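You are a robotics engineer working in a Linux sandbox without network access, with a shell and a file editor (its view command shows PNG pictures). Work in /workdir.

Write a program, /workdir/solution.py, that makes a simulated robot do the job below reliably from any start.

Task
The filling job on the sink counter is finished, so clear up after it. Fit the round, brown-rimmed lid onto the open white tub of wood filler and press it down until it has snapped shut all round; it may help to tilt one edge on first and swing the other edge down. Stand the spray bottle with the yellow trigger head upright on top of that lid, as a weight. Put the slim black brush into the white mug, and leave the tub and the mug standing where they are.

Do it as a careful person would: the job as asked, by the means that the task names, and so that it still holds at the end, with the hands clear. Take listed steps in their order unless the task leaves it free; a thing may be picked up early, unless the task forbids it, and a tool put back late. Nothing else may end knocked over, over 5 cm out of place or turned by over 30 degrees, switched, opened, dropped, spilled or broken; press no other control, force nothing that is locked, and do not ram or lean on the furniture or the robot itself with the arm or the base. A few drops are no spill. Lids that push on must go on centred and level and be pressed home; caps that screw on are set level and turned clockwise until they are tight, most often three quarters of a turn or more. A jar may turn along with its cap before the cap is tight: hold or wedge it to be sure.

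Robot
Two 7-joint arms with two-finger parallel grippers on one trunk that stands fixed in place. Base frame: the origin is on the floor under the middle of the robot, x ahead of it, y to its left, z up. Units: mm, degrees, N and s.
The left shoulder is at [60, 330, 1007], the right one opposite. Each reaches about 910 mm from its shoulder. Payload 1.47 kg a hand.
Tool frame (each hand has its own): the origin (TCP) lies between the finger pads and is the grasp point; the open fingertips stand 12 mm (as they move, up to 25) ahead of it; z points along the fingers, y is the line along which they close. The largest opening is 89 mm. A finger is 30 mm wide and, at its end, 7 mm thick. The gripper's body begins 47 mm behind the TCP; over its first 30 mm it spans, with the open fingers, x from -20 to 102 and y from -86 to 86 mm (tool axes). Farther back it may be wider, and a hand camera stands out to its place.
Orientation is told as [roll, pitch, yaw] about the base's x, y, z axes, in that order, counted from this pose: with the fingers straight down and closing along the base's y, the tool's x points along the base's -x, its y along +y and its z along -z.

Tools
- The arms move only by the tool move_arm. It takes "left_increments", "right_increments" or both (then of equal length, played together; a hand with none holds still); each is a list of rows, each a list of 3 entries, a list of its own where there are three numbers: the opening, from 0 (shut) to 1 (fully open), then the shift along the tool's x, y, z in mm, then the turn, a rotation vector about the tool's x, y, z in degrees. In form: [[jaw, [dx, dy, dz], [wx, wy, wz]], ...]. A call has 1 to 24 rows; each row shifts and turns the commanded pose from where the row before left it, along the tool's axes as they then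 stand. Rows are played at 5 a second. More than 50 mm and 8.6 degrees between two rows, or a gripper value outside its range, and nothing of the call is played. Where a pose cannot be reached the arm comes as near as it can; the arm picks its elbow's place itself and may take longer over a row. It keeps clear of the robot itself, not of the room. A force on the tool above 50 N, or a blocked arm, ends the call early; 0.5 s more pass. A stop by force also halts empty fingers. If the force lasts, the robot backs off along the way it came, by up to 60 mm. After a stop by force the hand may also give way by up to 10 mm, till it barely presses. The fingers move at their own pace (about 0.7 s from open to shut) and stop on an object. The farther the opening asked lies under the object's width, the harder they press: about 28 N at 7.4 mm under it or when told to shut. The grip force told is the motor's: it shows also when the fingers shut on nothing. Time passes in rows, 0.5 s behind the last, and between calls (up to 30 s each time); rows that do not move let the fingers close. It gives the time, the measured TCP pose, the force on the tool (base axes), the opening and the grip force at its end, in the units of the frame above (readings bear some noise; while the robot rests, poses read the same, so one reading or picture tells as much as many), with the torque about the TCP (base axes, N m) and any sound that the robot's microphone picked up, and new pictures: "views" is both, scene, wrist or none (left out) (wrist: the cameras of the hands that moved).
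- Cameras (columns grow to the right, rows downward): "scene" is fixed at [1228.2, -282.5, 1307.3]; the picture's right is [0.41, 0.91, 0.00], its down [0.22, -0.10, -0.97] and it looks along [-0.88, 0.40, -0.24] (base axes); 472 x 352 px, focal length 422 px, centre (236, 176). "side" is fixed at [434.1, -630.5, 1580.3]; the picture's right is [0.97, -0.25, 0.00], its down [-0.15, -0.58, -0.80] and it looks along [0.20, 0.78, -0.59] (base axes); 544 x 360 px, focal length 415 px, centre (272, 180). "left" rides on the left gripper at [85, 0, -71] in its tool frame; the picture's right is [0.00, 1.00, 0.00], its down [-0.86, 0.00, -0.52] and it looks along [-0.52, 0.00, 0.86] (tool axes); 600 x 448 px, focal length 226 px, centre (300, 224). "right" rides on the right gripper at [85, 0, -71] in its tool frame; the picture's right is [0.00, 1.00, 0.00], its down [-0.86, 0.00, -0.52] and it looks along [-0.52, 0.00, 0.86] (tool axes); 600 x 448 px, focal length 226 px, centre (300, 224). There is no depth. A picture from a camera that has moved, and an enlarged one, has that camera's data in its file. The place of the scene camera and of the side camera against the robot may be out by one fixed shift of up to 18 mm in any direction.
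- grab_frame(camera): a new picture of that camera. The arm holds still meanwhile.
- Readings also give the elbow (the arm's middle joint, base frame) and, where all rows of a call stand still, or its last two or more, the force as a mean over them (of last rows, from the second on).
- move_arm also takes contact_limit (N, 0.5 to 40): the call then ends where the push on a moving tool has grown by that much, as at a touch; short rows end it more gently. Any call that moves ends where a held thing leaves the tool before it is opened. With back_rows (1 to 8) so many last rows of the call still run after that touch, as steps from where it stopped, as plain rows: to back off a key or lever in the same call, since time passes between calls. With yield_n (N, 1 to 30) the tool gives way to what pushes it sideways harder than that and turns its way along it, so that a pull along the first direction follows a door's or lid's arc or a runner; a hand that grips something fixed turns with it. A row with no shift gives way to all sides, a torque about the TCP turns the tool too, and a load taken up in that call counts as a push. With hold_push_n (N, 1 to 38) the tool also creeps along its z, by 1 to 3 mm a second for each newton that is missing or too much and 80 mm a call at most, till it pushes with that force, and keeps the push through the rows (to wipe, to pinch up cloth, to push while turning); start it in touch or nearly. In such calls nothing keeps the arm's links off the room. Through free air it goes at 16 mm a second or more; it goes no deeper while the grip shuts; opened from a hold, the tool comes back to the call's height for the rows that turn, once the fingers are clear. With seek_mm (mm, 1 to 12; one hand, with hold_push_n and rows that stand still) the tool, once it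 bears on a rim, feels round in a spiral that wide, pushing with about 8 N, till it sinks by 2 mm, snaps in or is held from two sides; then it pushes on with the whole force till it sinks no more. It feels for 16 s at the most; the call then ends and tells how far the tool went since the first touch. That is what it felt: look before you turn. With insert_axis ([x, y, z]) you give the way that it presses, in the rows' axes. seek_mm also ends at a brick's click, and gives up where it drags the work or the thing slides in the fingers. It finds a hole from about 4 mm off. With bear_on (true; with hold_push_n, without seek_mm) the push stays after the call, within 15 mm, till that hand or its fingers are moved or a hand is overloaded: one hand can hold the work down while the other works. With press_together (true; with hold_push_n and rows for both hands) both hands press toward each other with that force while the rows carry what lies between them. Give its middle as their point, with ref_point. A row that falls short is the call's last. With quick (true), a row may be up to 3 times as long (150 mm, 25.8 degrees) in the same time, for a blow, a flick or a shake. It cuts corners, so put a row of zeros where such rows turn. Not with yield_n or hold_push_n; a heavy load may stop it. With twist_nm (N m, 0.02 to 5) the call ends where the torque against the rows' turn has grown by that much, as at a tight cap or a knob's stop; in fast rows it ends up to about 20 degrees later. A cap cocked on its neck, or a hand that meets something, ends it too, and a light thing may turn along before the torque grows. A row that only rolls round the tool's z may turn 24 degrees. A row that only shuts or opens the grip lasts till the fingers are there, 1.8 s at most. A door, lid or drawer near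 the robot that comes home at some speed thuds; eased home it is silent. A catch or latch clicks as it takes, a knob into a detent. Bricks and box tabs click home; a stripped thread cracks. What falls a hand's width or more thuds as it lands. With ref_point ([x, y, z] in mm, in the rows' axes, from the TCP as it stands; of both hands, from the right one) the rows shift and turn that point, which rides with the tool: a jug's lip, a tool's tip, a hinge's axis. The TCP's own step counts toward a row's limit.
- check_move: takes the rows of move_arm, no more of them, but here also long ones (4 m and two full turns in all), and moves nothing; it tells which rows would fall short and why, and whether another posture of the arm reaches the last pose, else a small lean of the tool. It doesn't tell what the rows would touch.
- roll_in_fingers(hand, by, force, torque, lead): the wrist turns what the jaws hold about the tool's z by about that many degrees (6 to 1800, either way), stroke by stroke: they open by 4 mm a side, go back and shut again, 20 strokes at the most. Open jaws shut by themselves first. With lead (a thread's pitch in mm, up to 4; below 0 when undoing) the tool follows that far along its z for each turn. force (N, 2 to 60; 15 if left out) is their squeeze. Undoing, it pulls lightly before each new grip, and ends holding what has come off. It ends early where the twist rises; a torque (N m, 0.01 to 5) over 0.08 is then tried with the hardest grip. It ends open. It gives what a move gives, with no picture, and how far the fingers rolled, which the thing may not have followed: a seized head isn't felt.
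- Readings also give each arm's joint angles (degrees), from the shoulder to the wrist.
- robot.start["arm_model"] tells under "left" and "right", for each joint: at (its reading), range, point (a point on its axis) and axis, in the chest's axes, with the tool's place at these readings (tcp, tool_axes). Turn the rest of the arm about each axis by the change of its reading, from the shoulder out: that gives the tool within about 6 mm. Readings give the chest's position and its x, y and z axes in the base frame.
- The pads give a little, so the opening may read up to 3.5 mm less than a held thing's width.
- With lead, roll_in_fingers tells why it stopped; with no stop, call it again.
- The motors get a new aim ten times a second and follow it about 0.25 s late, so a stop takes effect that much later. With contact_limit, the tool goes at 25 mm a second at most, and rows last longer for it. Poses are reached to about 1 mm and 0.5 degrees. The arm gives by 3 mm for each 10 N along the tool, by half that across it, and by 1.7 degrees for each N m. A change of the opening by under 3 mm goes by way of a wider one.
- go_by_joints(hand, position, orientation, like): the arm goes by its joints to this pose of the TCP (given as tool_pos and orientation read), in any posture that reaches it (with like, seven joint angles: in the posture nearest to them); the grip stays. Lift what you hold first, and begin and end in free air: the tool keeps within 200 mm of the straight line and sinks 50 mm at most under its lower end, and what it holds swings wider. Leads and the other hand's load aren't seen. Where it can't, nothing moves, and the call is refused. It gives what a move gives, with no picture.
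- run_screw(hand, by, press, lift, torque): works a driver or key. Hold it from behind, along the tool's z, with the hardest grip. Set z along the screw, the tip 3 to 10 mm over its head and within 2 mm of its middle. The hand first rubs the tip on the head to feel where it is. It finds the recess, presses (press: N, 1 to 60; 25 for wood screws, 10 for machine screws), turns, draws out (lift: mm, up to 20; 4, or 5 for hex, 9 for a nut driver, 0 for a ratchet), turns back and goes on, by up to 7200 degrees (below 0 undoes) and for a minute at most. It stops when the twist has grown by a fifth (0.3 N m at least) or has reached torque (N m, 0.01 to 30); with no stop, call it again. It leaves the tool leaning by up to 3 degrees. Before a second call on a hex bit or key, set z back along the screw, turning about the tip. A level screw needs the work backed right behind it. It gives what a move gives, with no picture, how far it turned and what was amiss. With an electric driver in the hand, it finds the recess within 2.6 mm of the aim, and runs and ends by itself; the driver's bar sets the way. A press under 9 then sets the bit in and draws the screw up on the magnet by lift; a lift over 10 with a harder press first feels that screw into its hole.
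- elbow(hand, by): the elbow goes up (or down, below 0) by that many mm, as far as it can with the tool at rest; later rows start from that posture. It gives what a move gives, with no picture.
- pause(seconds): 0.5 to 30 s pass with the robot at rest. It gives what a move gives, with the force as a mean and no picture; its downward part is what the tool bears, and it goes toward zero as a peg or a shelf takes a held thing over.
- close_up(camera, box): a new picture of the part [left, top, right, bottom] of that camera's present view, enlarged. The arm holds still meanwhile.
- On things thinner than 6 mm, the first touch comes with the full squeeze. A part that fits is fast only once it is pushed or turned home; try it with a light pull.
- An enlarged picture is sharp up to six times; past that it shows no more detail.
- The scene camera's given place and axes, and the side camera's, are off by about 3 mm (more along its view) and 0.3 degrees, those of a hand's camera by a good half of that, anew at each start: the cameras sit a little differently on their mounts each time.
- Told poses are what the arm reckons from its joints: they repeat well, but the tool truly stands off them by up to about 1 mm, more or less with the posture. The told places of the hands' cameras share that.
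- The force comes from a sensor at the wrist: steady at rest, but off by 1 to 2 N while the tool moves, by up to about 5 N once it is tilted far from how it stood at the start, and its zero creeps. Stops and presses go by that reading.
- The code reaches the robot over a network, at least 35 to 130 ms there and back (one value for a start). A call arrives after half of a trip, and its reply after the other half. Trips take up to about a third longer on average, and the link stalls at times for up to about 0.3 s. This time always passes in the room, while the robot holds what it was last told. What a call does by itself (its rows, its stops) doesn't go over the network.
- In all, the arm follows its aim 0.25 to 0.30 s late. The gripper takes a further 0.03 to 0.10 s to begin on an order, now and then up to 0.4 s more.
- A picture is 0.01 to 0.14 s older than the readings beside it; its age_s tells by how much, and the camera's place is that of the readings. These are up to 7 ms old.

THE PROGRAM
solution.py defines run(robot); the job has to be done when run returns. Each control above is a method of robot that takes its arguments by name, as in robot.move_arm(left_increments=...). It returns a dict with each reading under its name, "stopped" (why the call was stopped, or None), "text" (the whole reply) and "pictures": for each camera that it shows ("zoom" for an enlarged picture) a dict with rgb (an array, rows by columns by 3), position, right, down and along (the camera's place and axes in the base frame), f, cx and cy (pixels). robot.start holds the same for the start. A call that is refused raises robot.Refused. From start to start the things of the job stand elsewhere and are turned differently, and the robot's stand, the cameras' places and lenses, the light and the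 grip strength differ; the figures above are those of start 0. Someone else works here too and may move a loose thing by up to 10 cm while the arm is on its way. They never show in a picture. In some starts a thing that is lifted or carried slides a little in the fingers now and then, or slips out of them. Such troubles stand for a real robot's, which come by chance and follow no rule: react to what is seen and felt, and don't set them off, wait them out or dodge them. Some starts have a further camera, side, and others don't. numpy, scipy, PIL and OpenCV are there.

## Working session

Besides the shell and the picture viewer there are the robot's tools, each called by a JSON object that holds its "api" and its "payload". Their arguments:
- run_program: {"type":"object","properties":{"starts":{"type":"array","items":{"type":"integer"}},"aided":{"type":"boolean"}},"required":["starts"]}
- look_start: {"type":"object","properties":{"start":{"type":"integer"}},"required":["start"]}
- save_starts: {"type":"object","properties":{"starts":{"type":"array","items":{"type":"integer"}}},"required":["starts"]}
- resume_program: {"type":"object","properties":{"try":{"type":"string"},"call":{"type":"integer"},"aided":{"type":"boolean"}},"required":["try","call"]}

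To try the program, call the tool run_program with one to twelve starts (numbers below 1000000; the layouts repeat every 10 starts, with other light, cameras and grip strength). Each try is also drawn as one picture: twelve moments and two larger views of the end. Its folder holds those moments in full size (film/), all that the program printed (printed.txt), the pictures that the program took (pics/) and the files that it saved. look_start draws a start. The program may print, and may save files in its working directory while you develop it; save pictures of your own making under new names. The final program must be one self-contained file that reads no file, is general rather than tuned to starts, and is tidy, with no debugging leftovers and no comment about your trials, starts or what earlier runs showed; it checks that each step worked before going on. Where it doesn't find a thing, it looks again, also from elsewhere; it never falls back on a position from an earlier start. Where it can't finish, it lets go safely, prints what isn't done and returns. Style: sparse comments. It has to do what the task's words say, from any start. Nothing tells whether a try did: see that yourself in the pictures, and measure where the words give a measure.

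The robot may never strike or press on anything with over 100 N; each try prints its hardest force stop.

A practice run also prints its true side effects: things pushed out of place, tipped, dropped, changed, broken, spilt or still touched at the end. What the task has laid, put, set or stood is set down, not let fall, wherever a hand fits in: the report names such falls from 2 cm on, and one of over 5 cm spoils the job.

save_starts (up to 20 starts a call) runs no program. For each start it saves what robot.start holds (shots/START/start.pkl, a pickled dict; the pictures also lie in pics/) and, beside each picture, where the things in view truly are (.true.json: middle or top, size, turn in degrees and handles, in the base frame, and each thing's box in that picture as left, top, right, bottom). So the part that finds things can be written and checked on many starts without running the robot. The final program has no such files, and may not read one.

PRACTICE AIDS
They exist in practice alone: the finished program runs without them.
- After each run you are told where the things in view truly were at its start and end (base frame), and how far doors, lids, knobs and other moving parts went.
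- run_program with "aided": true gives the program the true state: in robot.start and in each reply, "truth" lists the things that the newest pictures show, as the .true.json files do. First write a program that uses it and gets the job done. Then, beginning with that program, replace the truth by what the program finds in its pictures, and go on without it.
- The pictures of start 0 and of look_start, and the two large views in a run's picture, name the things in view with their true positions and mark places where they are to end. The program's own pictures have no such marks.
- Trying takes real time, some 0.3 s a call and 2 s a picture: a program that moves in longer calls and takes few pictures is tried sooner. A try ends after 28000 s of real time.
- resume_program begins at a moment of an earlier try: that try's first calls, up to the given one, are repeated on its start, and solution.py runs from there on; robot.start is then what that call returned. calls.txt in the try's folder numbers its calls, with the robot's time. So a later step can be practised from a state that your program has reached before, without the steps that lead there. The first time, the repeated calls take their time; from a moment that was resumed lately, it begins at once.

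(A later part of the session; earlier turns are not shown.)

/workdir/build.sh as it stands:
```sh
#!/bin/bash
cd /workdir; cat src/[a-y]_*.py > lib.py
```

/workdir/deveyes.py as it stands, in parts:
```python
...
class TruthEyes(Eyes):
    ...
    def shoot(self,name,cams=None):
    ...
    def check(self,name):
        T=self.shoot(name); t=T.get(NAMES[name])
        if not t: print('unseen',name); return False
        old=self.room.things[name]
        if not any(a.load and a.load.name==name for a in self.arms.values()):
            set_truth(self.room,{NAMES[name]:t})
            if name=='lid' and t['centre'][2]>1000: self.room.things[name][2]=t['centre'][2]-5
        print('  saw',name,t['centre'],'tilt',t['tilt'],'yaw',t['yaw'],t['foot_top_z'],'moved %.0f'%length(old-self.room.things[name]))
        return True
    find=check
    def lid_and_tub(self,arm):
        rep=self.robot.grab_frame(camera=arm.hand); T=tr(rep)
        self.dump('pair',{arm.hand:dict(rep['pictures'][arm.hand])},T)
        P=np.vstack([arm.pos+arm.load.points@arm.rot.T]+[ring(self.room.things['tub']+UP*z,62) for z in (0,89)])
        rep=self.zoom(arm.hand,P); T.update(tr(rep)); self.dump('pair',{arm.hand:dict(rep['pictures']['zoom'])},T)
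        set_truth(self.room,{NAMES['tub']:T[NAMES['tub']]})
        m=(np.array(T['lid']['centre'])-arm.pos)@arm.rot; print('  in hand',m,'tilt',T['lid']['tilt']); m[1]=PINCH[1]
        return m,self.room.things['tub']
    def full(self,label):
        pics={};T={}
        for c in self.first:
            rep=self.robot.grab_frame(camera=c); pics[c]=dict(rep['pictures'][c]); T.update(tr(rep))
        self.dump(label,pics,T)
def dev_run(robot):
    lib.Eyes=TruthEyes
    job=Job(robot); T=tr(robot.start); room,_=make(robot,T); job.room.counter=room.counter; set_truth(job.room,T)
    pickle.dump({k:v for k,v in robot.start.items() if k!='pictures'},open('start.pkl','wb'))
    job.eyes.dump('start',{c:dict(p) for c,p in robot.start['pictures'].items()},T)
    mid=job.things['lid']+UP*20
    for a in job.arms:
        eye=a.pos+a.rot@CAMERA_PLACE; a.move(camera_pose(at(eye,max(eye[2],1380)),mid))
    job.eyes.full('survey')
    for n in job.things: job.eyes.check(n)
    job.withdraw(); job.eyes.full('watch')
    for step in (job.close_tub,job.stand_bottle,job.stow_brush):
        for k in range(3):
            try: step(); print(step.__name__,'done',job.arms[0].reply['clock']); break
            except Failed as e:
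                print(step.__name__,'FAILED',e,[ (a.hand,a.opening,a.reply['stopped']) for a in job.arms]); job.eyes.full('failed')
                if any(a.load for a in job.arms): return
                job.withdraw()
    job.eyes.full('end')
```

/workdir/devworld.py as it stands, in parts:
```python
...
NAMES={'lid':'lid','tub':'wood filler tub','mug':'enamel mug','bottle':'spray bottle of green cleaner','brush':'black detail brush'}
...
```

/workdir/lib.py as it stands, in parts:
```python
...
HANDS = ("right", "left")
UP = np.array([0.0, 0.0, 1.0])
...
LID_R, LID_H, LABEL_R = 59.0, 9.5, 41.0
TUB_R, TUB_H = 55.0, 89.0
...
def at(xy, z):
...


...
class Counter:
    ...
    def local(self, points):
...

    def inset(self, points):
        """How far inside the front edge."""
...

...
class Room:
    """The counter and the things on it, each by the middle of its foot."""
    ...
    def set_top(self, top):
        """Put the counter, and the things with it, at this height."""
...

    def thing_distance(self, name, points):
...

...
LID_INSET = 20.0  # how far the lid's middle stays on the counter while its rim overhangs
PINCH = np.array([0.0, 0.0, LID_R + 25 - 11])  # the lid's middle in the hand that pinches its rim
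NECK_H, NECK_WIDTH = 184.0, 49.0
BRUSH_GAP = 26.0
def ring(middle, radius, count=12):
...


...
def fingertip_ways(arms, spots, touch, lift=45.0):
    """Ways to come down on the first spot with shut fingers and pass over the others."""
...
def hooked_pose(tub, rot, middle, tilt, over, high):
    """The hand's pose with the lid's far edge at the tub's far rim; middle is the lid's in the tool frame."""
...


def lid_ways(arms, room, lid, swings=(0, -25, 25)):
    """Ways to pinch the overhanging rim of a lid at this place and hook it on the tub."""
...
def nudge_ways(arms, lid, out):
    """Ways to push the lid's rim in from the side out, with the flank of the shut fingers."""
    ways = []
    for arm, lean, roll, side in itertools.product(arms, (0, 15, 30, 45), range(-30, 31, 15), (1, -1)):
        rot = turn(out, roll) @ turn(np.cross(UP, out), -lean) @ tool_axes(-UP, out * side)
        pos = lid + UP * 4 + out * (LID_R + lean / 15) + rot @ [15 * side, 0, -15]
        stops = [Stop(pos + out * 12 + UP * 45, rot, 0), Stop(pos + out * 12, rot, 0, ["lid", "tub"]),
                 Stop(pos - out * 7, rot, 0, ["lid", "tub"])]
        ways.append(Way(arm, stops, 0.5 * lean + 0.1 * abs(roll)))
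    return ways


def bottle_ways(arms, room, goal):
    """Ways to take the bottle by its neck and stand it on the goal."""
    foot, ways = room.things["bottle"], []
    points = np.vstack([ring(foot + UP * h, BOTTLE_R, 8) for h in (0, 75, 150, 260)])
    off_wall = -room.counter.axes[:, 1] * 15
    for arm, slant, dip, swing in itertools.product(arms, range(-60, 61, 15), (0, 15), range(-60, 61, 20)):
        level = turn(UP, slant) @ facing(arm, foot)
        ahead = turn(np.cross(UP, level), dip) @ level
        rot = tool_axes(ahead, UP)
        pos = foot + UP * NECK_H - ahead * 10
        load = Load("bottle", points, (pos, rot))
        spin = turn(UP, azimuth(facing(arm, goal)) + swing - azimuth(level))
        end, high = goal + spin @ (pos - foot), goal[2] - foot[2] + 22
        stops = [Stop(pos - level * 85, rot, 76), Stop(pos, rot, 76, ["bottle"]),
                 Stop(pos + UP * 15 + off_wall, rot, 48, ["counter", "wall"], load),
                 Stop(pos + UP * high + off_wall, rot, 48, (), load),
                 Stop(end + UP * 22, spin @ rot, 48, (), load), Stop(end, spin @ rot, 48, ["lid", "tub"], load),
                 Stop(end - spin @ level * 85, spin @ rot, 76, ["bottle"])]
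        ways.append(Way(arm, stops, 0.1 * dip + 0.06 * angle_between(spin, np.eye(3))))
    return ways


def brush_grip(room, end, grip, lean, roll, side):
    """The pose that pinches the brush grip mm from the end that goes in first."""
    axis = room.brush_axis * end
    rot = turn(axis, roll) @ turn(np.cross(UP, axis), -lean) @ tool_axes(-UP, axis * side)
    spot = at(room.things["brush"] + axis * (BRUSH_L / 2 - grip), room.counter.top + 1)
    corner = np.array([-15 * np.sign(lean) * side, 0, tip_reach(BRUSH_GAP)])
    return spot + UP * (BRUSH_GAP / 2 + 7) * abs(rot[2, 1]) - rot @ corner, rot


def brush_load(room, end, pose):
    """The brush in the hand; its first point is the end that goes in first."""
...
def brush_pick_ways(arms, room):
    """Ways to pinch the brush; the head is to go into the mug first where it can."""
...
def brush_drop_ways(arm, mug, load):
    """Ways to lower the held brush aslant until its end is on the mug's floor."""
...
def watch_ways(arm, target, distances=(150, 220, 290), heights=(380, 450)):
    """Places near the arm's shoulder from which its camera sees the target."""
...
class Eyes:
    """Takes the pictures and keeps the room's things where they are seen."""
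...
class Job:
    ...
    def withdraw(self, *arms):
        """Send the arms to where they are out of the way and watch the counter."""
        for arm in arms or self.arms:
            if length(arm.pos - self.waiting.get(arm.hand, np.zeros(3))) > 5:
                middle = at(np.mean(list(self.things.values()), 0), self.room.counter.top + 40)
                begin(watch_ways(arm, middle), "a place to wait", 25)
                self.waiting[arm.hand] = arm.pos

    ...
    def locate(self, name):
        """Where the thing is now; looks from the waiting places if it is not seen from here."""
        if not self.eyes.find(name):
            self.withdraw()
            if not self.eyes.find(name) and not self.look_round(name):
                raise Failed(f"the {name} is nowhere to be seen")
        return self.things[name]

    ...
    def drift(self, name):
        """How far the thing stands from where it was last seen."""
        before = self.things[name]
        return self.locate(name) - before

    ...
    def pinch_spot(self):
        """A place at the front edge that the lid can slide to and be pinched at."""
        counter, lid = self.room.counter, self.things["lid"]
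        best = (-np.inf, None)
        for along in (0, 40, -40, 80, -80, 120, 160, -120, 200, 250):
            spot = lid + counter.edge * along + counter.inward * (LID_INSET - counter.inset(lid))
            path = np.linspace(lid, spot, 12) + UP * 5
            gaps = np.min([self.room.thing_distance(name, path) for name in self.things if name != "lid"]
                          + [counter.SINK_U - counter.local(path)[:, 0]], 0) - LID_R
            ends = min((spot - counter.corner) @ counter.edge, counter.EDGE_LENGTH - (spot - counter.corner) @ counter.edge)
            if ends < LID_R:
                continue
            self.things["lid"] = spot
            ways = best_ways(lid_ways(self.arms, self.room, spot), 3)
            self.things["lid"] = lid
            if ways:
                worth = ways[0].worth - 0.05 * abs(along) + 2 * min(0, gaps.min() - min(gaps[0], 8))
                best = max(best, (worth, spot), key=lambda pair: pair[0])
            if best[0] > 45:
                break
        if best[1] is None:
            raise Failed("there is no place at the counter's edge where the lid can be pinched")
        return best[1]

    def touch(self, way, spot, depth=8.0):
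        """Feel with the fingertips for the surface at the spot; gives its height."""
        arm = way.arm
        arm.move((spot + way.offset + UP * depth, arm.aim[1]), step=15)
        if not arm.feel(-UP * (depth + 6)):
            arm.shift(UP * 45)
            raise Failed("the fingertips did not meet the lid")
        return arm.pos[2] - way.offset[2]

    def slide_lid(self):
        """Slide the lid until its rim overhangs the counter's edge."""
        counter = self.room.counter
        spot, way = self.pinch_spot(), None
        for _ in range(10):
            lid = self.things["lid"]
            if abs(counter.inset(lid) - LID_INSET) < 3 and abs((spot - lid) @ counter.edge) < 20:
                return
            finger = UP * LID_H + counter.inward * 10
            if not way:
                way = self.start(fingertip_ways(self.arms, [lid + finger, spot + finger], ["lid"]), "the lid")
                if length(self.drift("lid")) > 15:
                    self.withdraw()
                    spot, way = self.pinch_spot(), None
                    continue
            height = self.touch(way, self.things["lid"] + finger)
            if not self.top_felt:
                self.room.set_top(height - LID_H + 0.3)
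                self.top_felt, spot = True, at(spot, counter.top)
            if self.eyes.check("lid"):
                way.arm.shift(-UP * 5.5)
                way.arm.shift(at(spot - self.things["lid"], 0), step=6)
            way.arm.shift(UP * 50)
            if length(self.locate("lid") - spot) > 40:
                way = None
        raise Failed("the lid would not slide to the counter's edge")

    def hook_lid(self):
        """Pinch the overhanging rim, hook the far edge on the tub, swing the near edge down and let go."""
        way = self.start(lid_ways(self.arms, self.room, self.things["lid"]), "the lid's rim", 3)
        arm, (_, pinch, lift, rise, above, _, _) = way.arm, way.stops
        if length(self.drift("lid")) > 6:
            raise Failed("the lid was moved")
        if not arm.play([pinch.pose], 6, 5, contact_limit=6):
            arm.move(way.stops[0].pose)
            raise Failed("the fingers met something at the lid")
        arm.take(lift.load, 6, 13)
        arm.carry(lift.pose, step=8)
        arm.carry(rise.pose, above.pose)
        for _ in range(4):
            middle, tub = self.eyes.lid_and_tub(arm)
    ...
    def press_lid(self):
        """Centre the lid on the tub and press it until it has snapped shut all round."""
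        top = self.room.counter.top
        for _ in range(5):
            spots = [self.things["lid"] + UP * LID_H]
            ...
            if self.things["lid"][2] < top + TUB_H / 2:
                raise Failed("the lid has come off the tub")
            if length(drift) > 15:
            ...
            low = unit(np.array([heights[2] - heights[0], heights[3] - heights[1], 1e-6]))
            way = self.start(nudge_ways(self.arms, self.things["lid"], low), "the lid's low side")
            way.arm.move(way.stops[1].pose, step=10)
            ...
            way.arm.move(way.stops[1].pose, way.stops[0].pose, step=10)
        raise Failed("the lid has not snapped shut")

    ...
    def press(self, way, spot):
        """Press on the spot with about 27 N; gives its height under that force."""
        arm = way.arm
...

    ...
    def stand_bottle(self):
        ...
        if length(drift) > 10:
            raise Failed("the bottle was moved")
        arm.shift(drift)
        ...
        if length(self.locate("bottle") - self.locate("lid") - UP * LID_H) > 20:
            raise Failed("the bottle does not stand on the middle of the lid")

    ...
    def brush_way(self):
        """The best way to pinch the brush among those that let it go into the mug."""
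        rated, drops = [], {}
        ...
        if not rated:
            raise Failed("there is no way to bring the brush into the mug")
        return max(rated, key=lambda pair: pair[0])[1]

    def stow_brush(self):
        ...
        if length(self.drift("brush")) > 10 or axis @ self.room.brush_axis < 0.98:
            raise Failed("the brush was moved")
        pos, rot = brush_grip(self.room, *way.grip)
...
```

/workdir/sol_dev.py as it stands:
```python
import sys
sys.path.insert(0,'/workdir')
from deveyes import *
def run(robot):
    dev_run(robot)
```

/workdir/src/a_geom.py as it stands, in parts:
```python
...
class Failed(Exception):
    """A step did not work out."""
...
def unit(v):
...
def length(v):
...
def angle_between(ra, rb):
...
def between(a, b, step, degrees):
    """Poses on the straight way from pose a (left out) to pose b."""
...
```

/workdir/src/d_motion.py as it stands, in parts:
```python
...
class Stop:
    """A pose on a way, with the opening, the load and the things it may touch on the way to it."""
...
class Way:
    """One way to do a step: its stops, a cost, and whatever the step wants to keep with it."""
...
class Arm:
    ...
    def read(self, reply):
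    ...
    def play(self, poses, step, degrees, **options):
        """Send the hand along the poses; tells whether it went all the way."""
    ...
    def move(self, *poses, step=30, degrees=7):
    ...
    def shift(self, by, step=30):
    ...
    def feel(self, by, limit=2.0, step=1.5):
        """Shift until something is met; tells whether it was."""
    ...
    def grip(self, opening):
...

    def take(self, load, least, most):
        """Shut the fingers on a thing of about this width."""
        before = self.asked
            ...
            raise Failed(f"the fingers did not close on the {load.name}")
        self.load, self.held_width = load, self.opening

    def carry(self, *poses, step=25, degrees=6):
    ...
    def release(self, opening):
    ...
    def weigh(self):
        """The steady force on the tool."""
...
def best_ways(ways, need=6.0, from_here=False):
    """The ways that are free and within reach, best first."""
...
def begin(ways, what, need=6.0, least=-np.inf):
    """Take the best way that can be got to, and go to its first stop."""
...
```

```bash
cd /workdir && cat > src/g_job.py <<'EOF'


# ---------------------------------------------------------------- the job

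SHUT_H, SEATED_H = 92.0, 93.6  # the lid's top over the counter when snapped shut, and when it only sits on the tub


class Job:
    def __init__(self, robot):
        self.room = Room()
        self.things = self.room.things
        self.arms = [Arm(robot, self.room, hand) for hand in HANDS]
        self.arms[0].other, self.arms[1].other = self.arms[::-1]
        self.eyes = Eyes(robot, self.room, self.arms)
        self.waiting = {}
        self.top_felt = False

    def busy(self, arms):
        return [arm for arm in arms if length(arm.pos - self.waiting.get(arm.hand, np.zeros(3))) > 5]

    def withdraw(self):
        """Send the free arms to where they are out of the way and watch the counter."""
        middle = at(np.mean(list(self.things.values()), 0), self.room.counter.top + 40)
        for arm in self.busy(arm for arm in self.arms if not arm.load):
            begin(watch_ways(arm, middle), "a place to wait", 25)
            self.waiting[arm.hand] = arm.pos

    def start(self, ways, what, need=6.0):
        """Begin the best way; an arm that is at work goes on if it does nearly as well."""
        own = [way for way in ways if [way.arm] == self.busy(self.arms)]
        if own:
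            try:
                return begin(own, what, need, least=45)
            except Failed:
                pass
        self.withdraw()
        return begin(ways, what, need)

    def locate(self, name):
        """Where the thing is now; looks from other places if it is not seen from here."""
        if not self.eyes.find(name):
            self.withdraw()
            if not self.eyes.find(name) and not self.look_round(name):
                raise Failed(f"the {name} is nowhere to be seen")
        return self.things[name]

    def look_round(self, name):
        return False

    def drift(self, name):
        """How far the thing stands from where it was last seen."""
        before = self.things[name]
        return self.locate(name) - before

    def has_moved(self, name, tolerance=8.0):
        """Whether the thing is seen elsewhere; a hand that hides it does not count as that."""
        before = self.things[name]
        if self.eyes.find(name) and length((self.things[name] - before)[:2]) > tolerance:
            return True
        self.things[name] = before
        return False

    def put_back(self, arm):
        """Set the held thing down where it was taken."""
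        load = arm.load
        above, down, away = load.way_back
        if angle_between(arm.aim[1], above.pose[1]) > 80 or load.name == "brush":
            begin([Way(arm, [above])], f"the place of the {load.name}", 0)
        high = max(arm.aim[0][2], above.pose[0][2])
        arm.carry((at(arm.aim[0], high), arm.aim[1]), (at(above.pose[0], high), above.pose[1]), above.pose)
        arm.feel(down.pose[0] - above.pose[0] - UP * 4, 3.0, 3.0)
        arm.release(away.opening)
        self.things[load.name] = load.home
        arm.move(away.pose, step=10)

    # The lid

    def pinch_spot(self):
        """A place at the front edge that the lid can slide to and be pinched at."""
        counter, lid = self.room.counter, self.things["lid"]
        best = (-np.inf, None)
        for along in (0, 40, -40, 80, -80, 120, 160, -120, 200, 250):
            spot = lid + counter.edge * along + counter.inward * (LID_INSET - counter.inset(lid))
            path = np.linspace(lid, spot, 12) + UP * 5
            gaps = np.min([self.room.thing_distance(name, path) for name in self.things if name != "lid"]
                          + [counter.SINK_U - counter.local(path)[:, 0]], 0) - LID_R
            if not LID_R < (spot - counter.corner) @ counter.edge < counter.EDGE_LENGTH - LID_R:
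                continue
            self.things["lid"] = spot
            ways = best_ways(lid_ways(self.arms, self.room, spot), 3)
            self.things["lid"] = lid
            if ways:
                worth = ways[0].worth - 0.05 * abs(along) + 2 * min(0, gaps.min() - min(gaps[0], 8))
                best = max(best, (worth, spot), key=lambda pair: pair[0])
            if best[0] > 45:
                break
        if best[1] is None:
            raise Failed("there is no place at the counter's edge where the lid can be pinched")
        return best[1]

    def touch(self, way, spot, depth=8.0):
        """Feel with the fingertips for the surface at the spot; gives its height."""
        arm = way.arm
        arm.move((spot + way.offset + UP * depth, arm.aim[1]), step=15)
        if not arm.feel(-UP * (depth + 6)):
            arm.shift(UP * 45)
            raise Failed("the fingertips did not meet the lid")
        return arm.pos[2] - way.offset[2]

    def slide_lid(self):
        """Slide the lid until its rim overhangs the counter's edge."""
        counter = self.room.counter
        spot, way = self.pinch_spot(), None
        for _ in range(10):
            lid = self.things["lid"]
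            if abs(counter.inset(lid) - LID_INSET) < 3 and abs((spot - lid) @ counter.edge) < 20:
                return
            finger = UP * LID_H + counter.inward * 10
            if not way:
                way = self.start(fingertip_ways(self.arms, [lid + finger, spot + finger], ["lid"]), "the lid")
                if length(self.drift("lid")) > 15:
                    raise Failed("the lid was moved")
            height = self.touch(way, self.things["lid"] + finger)
            if self.has_moved("lid"):
                way.arm.shift(UP * 50)
                raise Failed("the lid was moved")
            if not self.top_felt:
                self.room.set_top(height - LID_H + 0.3)
                self.top_felt, spot = True, at(spot, counter.top)
            way.arm.shift(-UP * 5.5)
            way.arm.shift(at(spot - self.things["lid"], 0), step=6)
            way.arm.shift(UP * 50)
            self.things["lid"] = spot
            if length(self.drift("lid")) > 40:
                way = None
        raise Failed("the lid would not slide to the counter's edge")

    def hook_lid(self):
        """Pinch the overhanging rim, hook the far edge on the tub, swing the near edge down and let go."""
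        way = self.start(lid_ways(self.arms, self.room, self.things["lid"]), "the lid's rim", 3)
        arm, (before, pinch, lift, rise, above, _, _) = way.arm, way.stops
        if self.has_moved("lid", 6):
            raise Failed("the lid was moved")
        if not arm.play([pinch.pose], 6, 5, contact_limit=6) or self.has_moved("lid", 6):
            arm.move(before.pose, step=10)
            raise Failed("the lid did not come between the fingers")
        arm.take(lift.load, 6, 13, (lift, pinch, before))
        arm.carry(lift.pose, step=8)
        arm.carry(rise.pose, above.pose)

        def hooked(tilt, over, high):
            return hooked_pose(self.things["tub"], above.pose[1], middle, tilt, over, high)

        for _ in range(6):
            middle = self.eyes.held_lid(arm)
            if middle is None:
                self.locate("tub")
                middle = PINCH
            elif length(hooked(0, 0, 45)[0] - arm.aim[0]) < 6:
                arm.carry(hooked(20, 7, 20), step=10, degrees=4)
                arm.carry(hooked(20, 7, -1), step=3)
                arm.carry(hooked(20, -2, 0.5), step=1.5)
                arm.carry(hooked(10, -1, 0.5), degrees=1.5)
                if not self.has_moved("tub", 12):
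                    break
                arm.carry((arm.aim[0] + UP * 35, arm.aim[1]), step=10)
            arm.carry(hooked(0, 0, 45))
        else:
            raise Failed("the lid could not be lined up with the tub")
        arm.shift(UP * 2)
        arm.release(17)
        self.things["lid"] = self.things["tub"] + UP * (SEATED_H - LID_H)
        arm.shift(-arm.aim[1][:, 2] * 25, step=3)
        arm.shift(-above.pose[1][:, 2] * 25 + UP * 30)

    def nudge_lid(self, low):
        """Push in the side of the lid that hangs over the tub's rim."""
        way = self.start(nudge_ways(self.arms, self.things["lid"], low), "the lid's low side")
        if not self.has_moved("lid"):
            way.arm.move(way.stops[1].pose, step=10)
            way.arm.play([way.stops[2].pose], 2, 5, contact_limit=8)
            way.arm.move(way.stops[1].pose, way.stops[0].pose, step=10)

    def press(self, way, spot):
        """Press on the spot with about 27 N; gives its height under that force."""
        arm = way.arm
        arm.move((spot + way.offset + UP * 3, arm.aim[1]), step=15)
        rest = arm.force[2]
        for depth in (14, 6, 3, 3):
            if not arm.play([(arm.aim[0] - UP * depth, arm.aim[1])], 2.5, 5) or arm.force[2] - rest > 24:
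                break
        height = arm.pos[2] - way.offset[2]
        arm.move((spot + way.offset + UP * 8, arm.aim[1]), step=8)
        return height

    def press_lid(self):
        """Centre the lid on the tub and press it until it has snapped shut all round."""
        top = self.room.counter.top
        for attempt in range(6):
            middle = self.things["lid"] + UP * LID_H
            way = self.start(fingertip_ways(self.arms, [middle, *ring(middle, 44, 4)], ["lid", "tub"]), "the lid on the tub")
            arm, drift = way.arm, self.drift("lid")
            if self.things["lid"][2] < top + TUB_H / 2:
                raise Failed("the lid has come off the tub")
            if length(drift) > 15:
                continue
            middle = at(middle + drift, top + SEATED_H)
            heights = []
            for spot in ring(middle, 44, 4):
                heights.append(self.touch(way, spot, 16 if len(heights) < 2 else max(heights) + 4 - middle[2] + np.ptp(heights)))
                arm.shift(UP * 18)
            print("rim", np.array(heights) - top)
            if np.ptp(heights) > 1.3 and attempt < 4:
                arm.shift(UP * 30)
                self.nudge_lid(unit(np.array([heights[2] - heights[0], heights[3] - heights[1], 1e-6])))
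                self.locate("lid")
                continue
            middle[2] = np.mean(heights)
            heights = [self.press(way, spot) - top for spot in (middle, *ring(middle, 44, 4))]
            arm.shift(UP * 35)
            print("pressed", heights, [arm.snaps for arm in self.arms])
            if max(heights) < SHUT_H + (2.0 if any(arm.snaps for arm in self.arms) else 0.0):
                self.things["lid"] = at(self.things["lid"], top + SHUT_H - LID_H)
                self.things["tub"] = at(self.things["lid"], top)
                return
        raise Failed("the lid has not snapped shut")

    def close_tub(self):
        if self.locate("lid")[2] < self.room.counter.top + TUB_H / 2:
            self.locate("tub")
            self.slide_lid()
            self.hook_lid()
        self.press_lid()

    # The bottle

    def stand_bottle(self):
        self.withdraw()
        self.locate("bottle")
        goal = self.locate("lid") + UP * LID_H
        if length(self.things["bottle"] - goal) < 20:
            return
        way = self.start(bottle_ways(self.arms, self.room, goal), "the bottle", 4)
        arm, (before, grasp, lift, rise, above, down, away) = way.arm, way.stops
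        drift = self.drift("bottle")
        if length(drift) > 10:
            raise Failed("the bottle was moved")
        for stop in (before, grasp, lift):
            stop.pose = (stop.pose[0] + drift, stop.pose[1])
        arm.move(before.pose)
        for pose in between(before.pose, grasp.pose, 30, 5):
            if not arm.play([pose], 10, 5, contact_limit=4) or self.has_moved("bottle"):
                arm.move(before.pose, step=10)
                raise Failed("the bottle did not come between the fingers")
        empty = arm.weigh()
        arm.take(lift.load, NECK_WIDTH - 8, NECK_WIDTH + 6, (lift, grasp, before))
        arm.carry(lift.pose, step=5)
        print("weight", arm.weigh() - empty, arm.opening)
        self.eyes.check("bottle")
        arm.carry(rise.pose, above.pose, step=20, degrees=4)
        print("weight", arm.weigh() - empty, arm.opening)
        self.eyes.check("bottle")
        for _ in range(3):
            drift = at(self.locate("lid") - goal, 0)
            arm.carry((above.pose[0] + drift, above.pose[1]), step=10)
            arm.shift(-UP * 8, step=8)
            met = arm.feel(-UP * 22, 3.0)
            print("down", arm.pos - down.pose[0], arm.weigh() - empty)
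            if not self.has_moved("lid", 12) and met:
                break
            arm.carry((above.pose[0] + drift, above.pose[1]), step=10)
        else:
            raise Failed("the bottle did not come to stand on the lid")
        arm.release(76)
        self.things["bottle"] = goal + drift
        arm.shift(away.pose[0] - down.pose[0], step=12)
        self.withdraw()
        if length(self.locate("bottle") - self.locate("lid") - UP * LID_H) > 20:
            raise Failed("the bottle does not stand on the middle of the lid")

    # The brush

    def brush_way(self):
        """The best way to pinch the brush among those that let it go into the mug."""
        rated = []
        for way in best_ways(brush_pick_ways(self.arms, self.room), 5)[:14]:
            if rated and max(worth for worth, _ in rated) > way.worth + 66:
                break
            found = best_ways(brush_drop_ways(way.arm, self.things["mug"], way.load))
            if found:
                rated.append((way.worth + found[0].worth, way))
        if not rated:
            raise Failed("there is no way to bring the brush into the mug")
        return max(rated, key=lambda pair: pair[0])[1]

    def take_brush(self):
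        way = begin([self.brush_way()], "the brush", 5)
        arm, axis = way.arm, self.room.brush_axis
        if length(self.drift("brush")) > 10 or axis @ self.room.brush_axis < 0.98:
            raise Failed("the brush was moved")
        pos, rot = brush_grip(self.room, *way.grip)
        back = way.stops[0].pose[0] - way.stops[1].pose[0]
        load = brush_load(self.room, way.grip[0], (pos, rot))
        above, down = Stop(pos + back * 0.4, rot, 10, ["counter"], load), Stop(pos, rot, 10)
        away = Stop(pos + back, rot, BRUSH_GAP)
        arm.move(above.pose, step=12)
        if not self.has_moved("brush"):
            arm.move((pos + UP * 4, rot), step=12)
            if arm.feel(-UP * 7):
                arm.shift(UP * 1.0)
            if not self.has_moved("brush"):
                print("brush", way.grip, arm.hand, arm.pos - pos)
                arm.take(load, 4, 13, (above, down, away))
                arm.carry(above.pose, (pos + back * 1.3, rot), step=10)
                return arm
        arm.move(away.pose, step=12)
        raise Failed("the brush was moved")

    def stow_brush(self):
        self.withdraw()
        self.locate("mug")
        self.locate("brush")
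        arm = self.take_brush()
        self.eyes.held_brush(arm)
        for _ in range(3):
            way = begin(brush_drop_ways(arm, self.things["mug"], arm.load), "the mug")
            self.eyes.held_brush(arm)
            drift = self.drift("mug")
            if length(drift) > 12:
                continue
            above, (pos, rot), (away, _) = (stop.pose for stop in way.stops)
            arm.carry((above[0] + drift, rot))
            met = arm.feel(pos + drift - UP * 8 - arm.aim[0], 2.0, 4)
            print("in mug", met, arm.pos - pos - drift, arm.opening)
            if not self.has_moved("mug", 15) and met and arm.pos[2] < pos[2] + 25:
                break
            arm.carry((above[0] + drift, rot), step=10)
        else:
            raise Failed("the brush did not go into the mug")
        arm.shift(UP * 2)
        arm.release(30)
        del self.things["brush"]
        arm.shift(away - pos, step=8)
        self.withdraw()
        self.eyes.check("mug")

    def persist(self, step, tries=5):
        """Do the step; after a mishap, set down what is held and begin it anew."""
        for left in reversed(range(tries)):
            try:
                return step()
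            except Failed as trouble:
                print(trouble)
                for arm in self.arms:
                    if arm.load:
                        self.put_back(arm)
                self.withdraw()
                if not left:
                    raise
EOF
python - <<'EOF'
p='/workdir/src/d_motion.py'; s=open(p).read()
s=s.replace('''    def take(self, load, least, most):
        """Shut the fingers on a thing of about this width."""''','''    def take(self, load, least, most, way_back):
        """Shut the fingers on a thing of about this width; way_back has the stops for putting it back."""''')
s=s.replace('''        self.load, self.held_width = load, self.opening
''','''        load.way_back, load.home = way_back, self.room.things[load.name]
        self.load, self.held_width = load, self.opening
''')
open(p,'w').write(s)
p='/workdir/deveyes.py'; s=open(p).read()
s=s.replace("def lid_and_tub(self,arm):","def held_lid(self,arm):").replace("return m,self.room.things['tub']","return m")
s=s.replace("    def full(self,label):",'''    def held_brush(self,arm):
        T=self.shoot('brush'); t=T.get(NAMES['brush'])
        if t: print('  brush in hand',(np.array(t['centre'])-arm.pos)@arm.rot,'expected',arm.load.points[3],t['tilt'],t['foot_top_z'],'ends expected z',(arm.pos+arm.load.points[[0,-1]]@arm.rot.T)[:,2])
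    def full(self,label):''')
s=s.replace("        old=self.room.things[name]\n","        old=self.room.things[name]\n        for a in self.arms.values():\n            if a.load and a.load.name==name: print('  in hand',name,(np.array(t['centre'])-a.pos)@a.rot)\n")
s=s.replace("print('  saw',name","print('  %.0f saw'%max(a.reply['clock'] for a in self.arms.values()),name")
i=s.index("    for step in (job.close_tub")
s=s[:i]+'''    try:
        for step in (job.close_tub,job.stand_bottle,job.stow_brush):
            job.persist(step,3); print(step.__name__,'done',max(a.reply['clock'] for a in job.arms))
    except Failed as e: print('GAVE UP',e)
    job.eyes.full('end')
'''
open(p,'w').write(s)
EOF
./build.sh && cp sol_dev.py solution.py && python -c "import solution"
```

```text
(no output)
```

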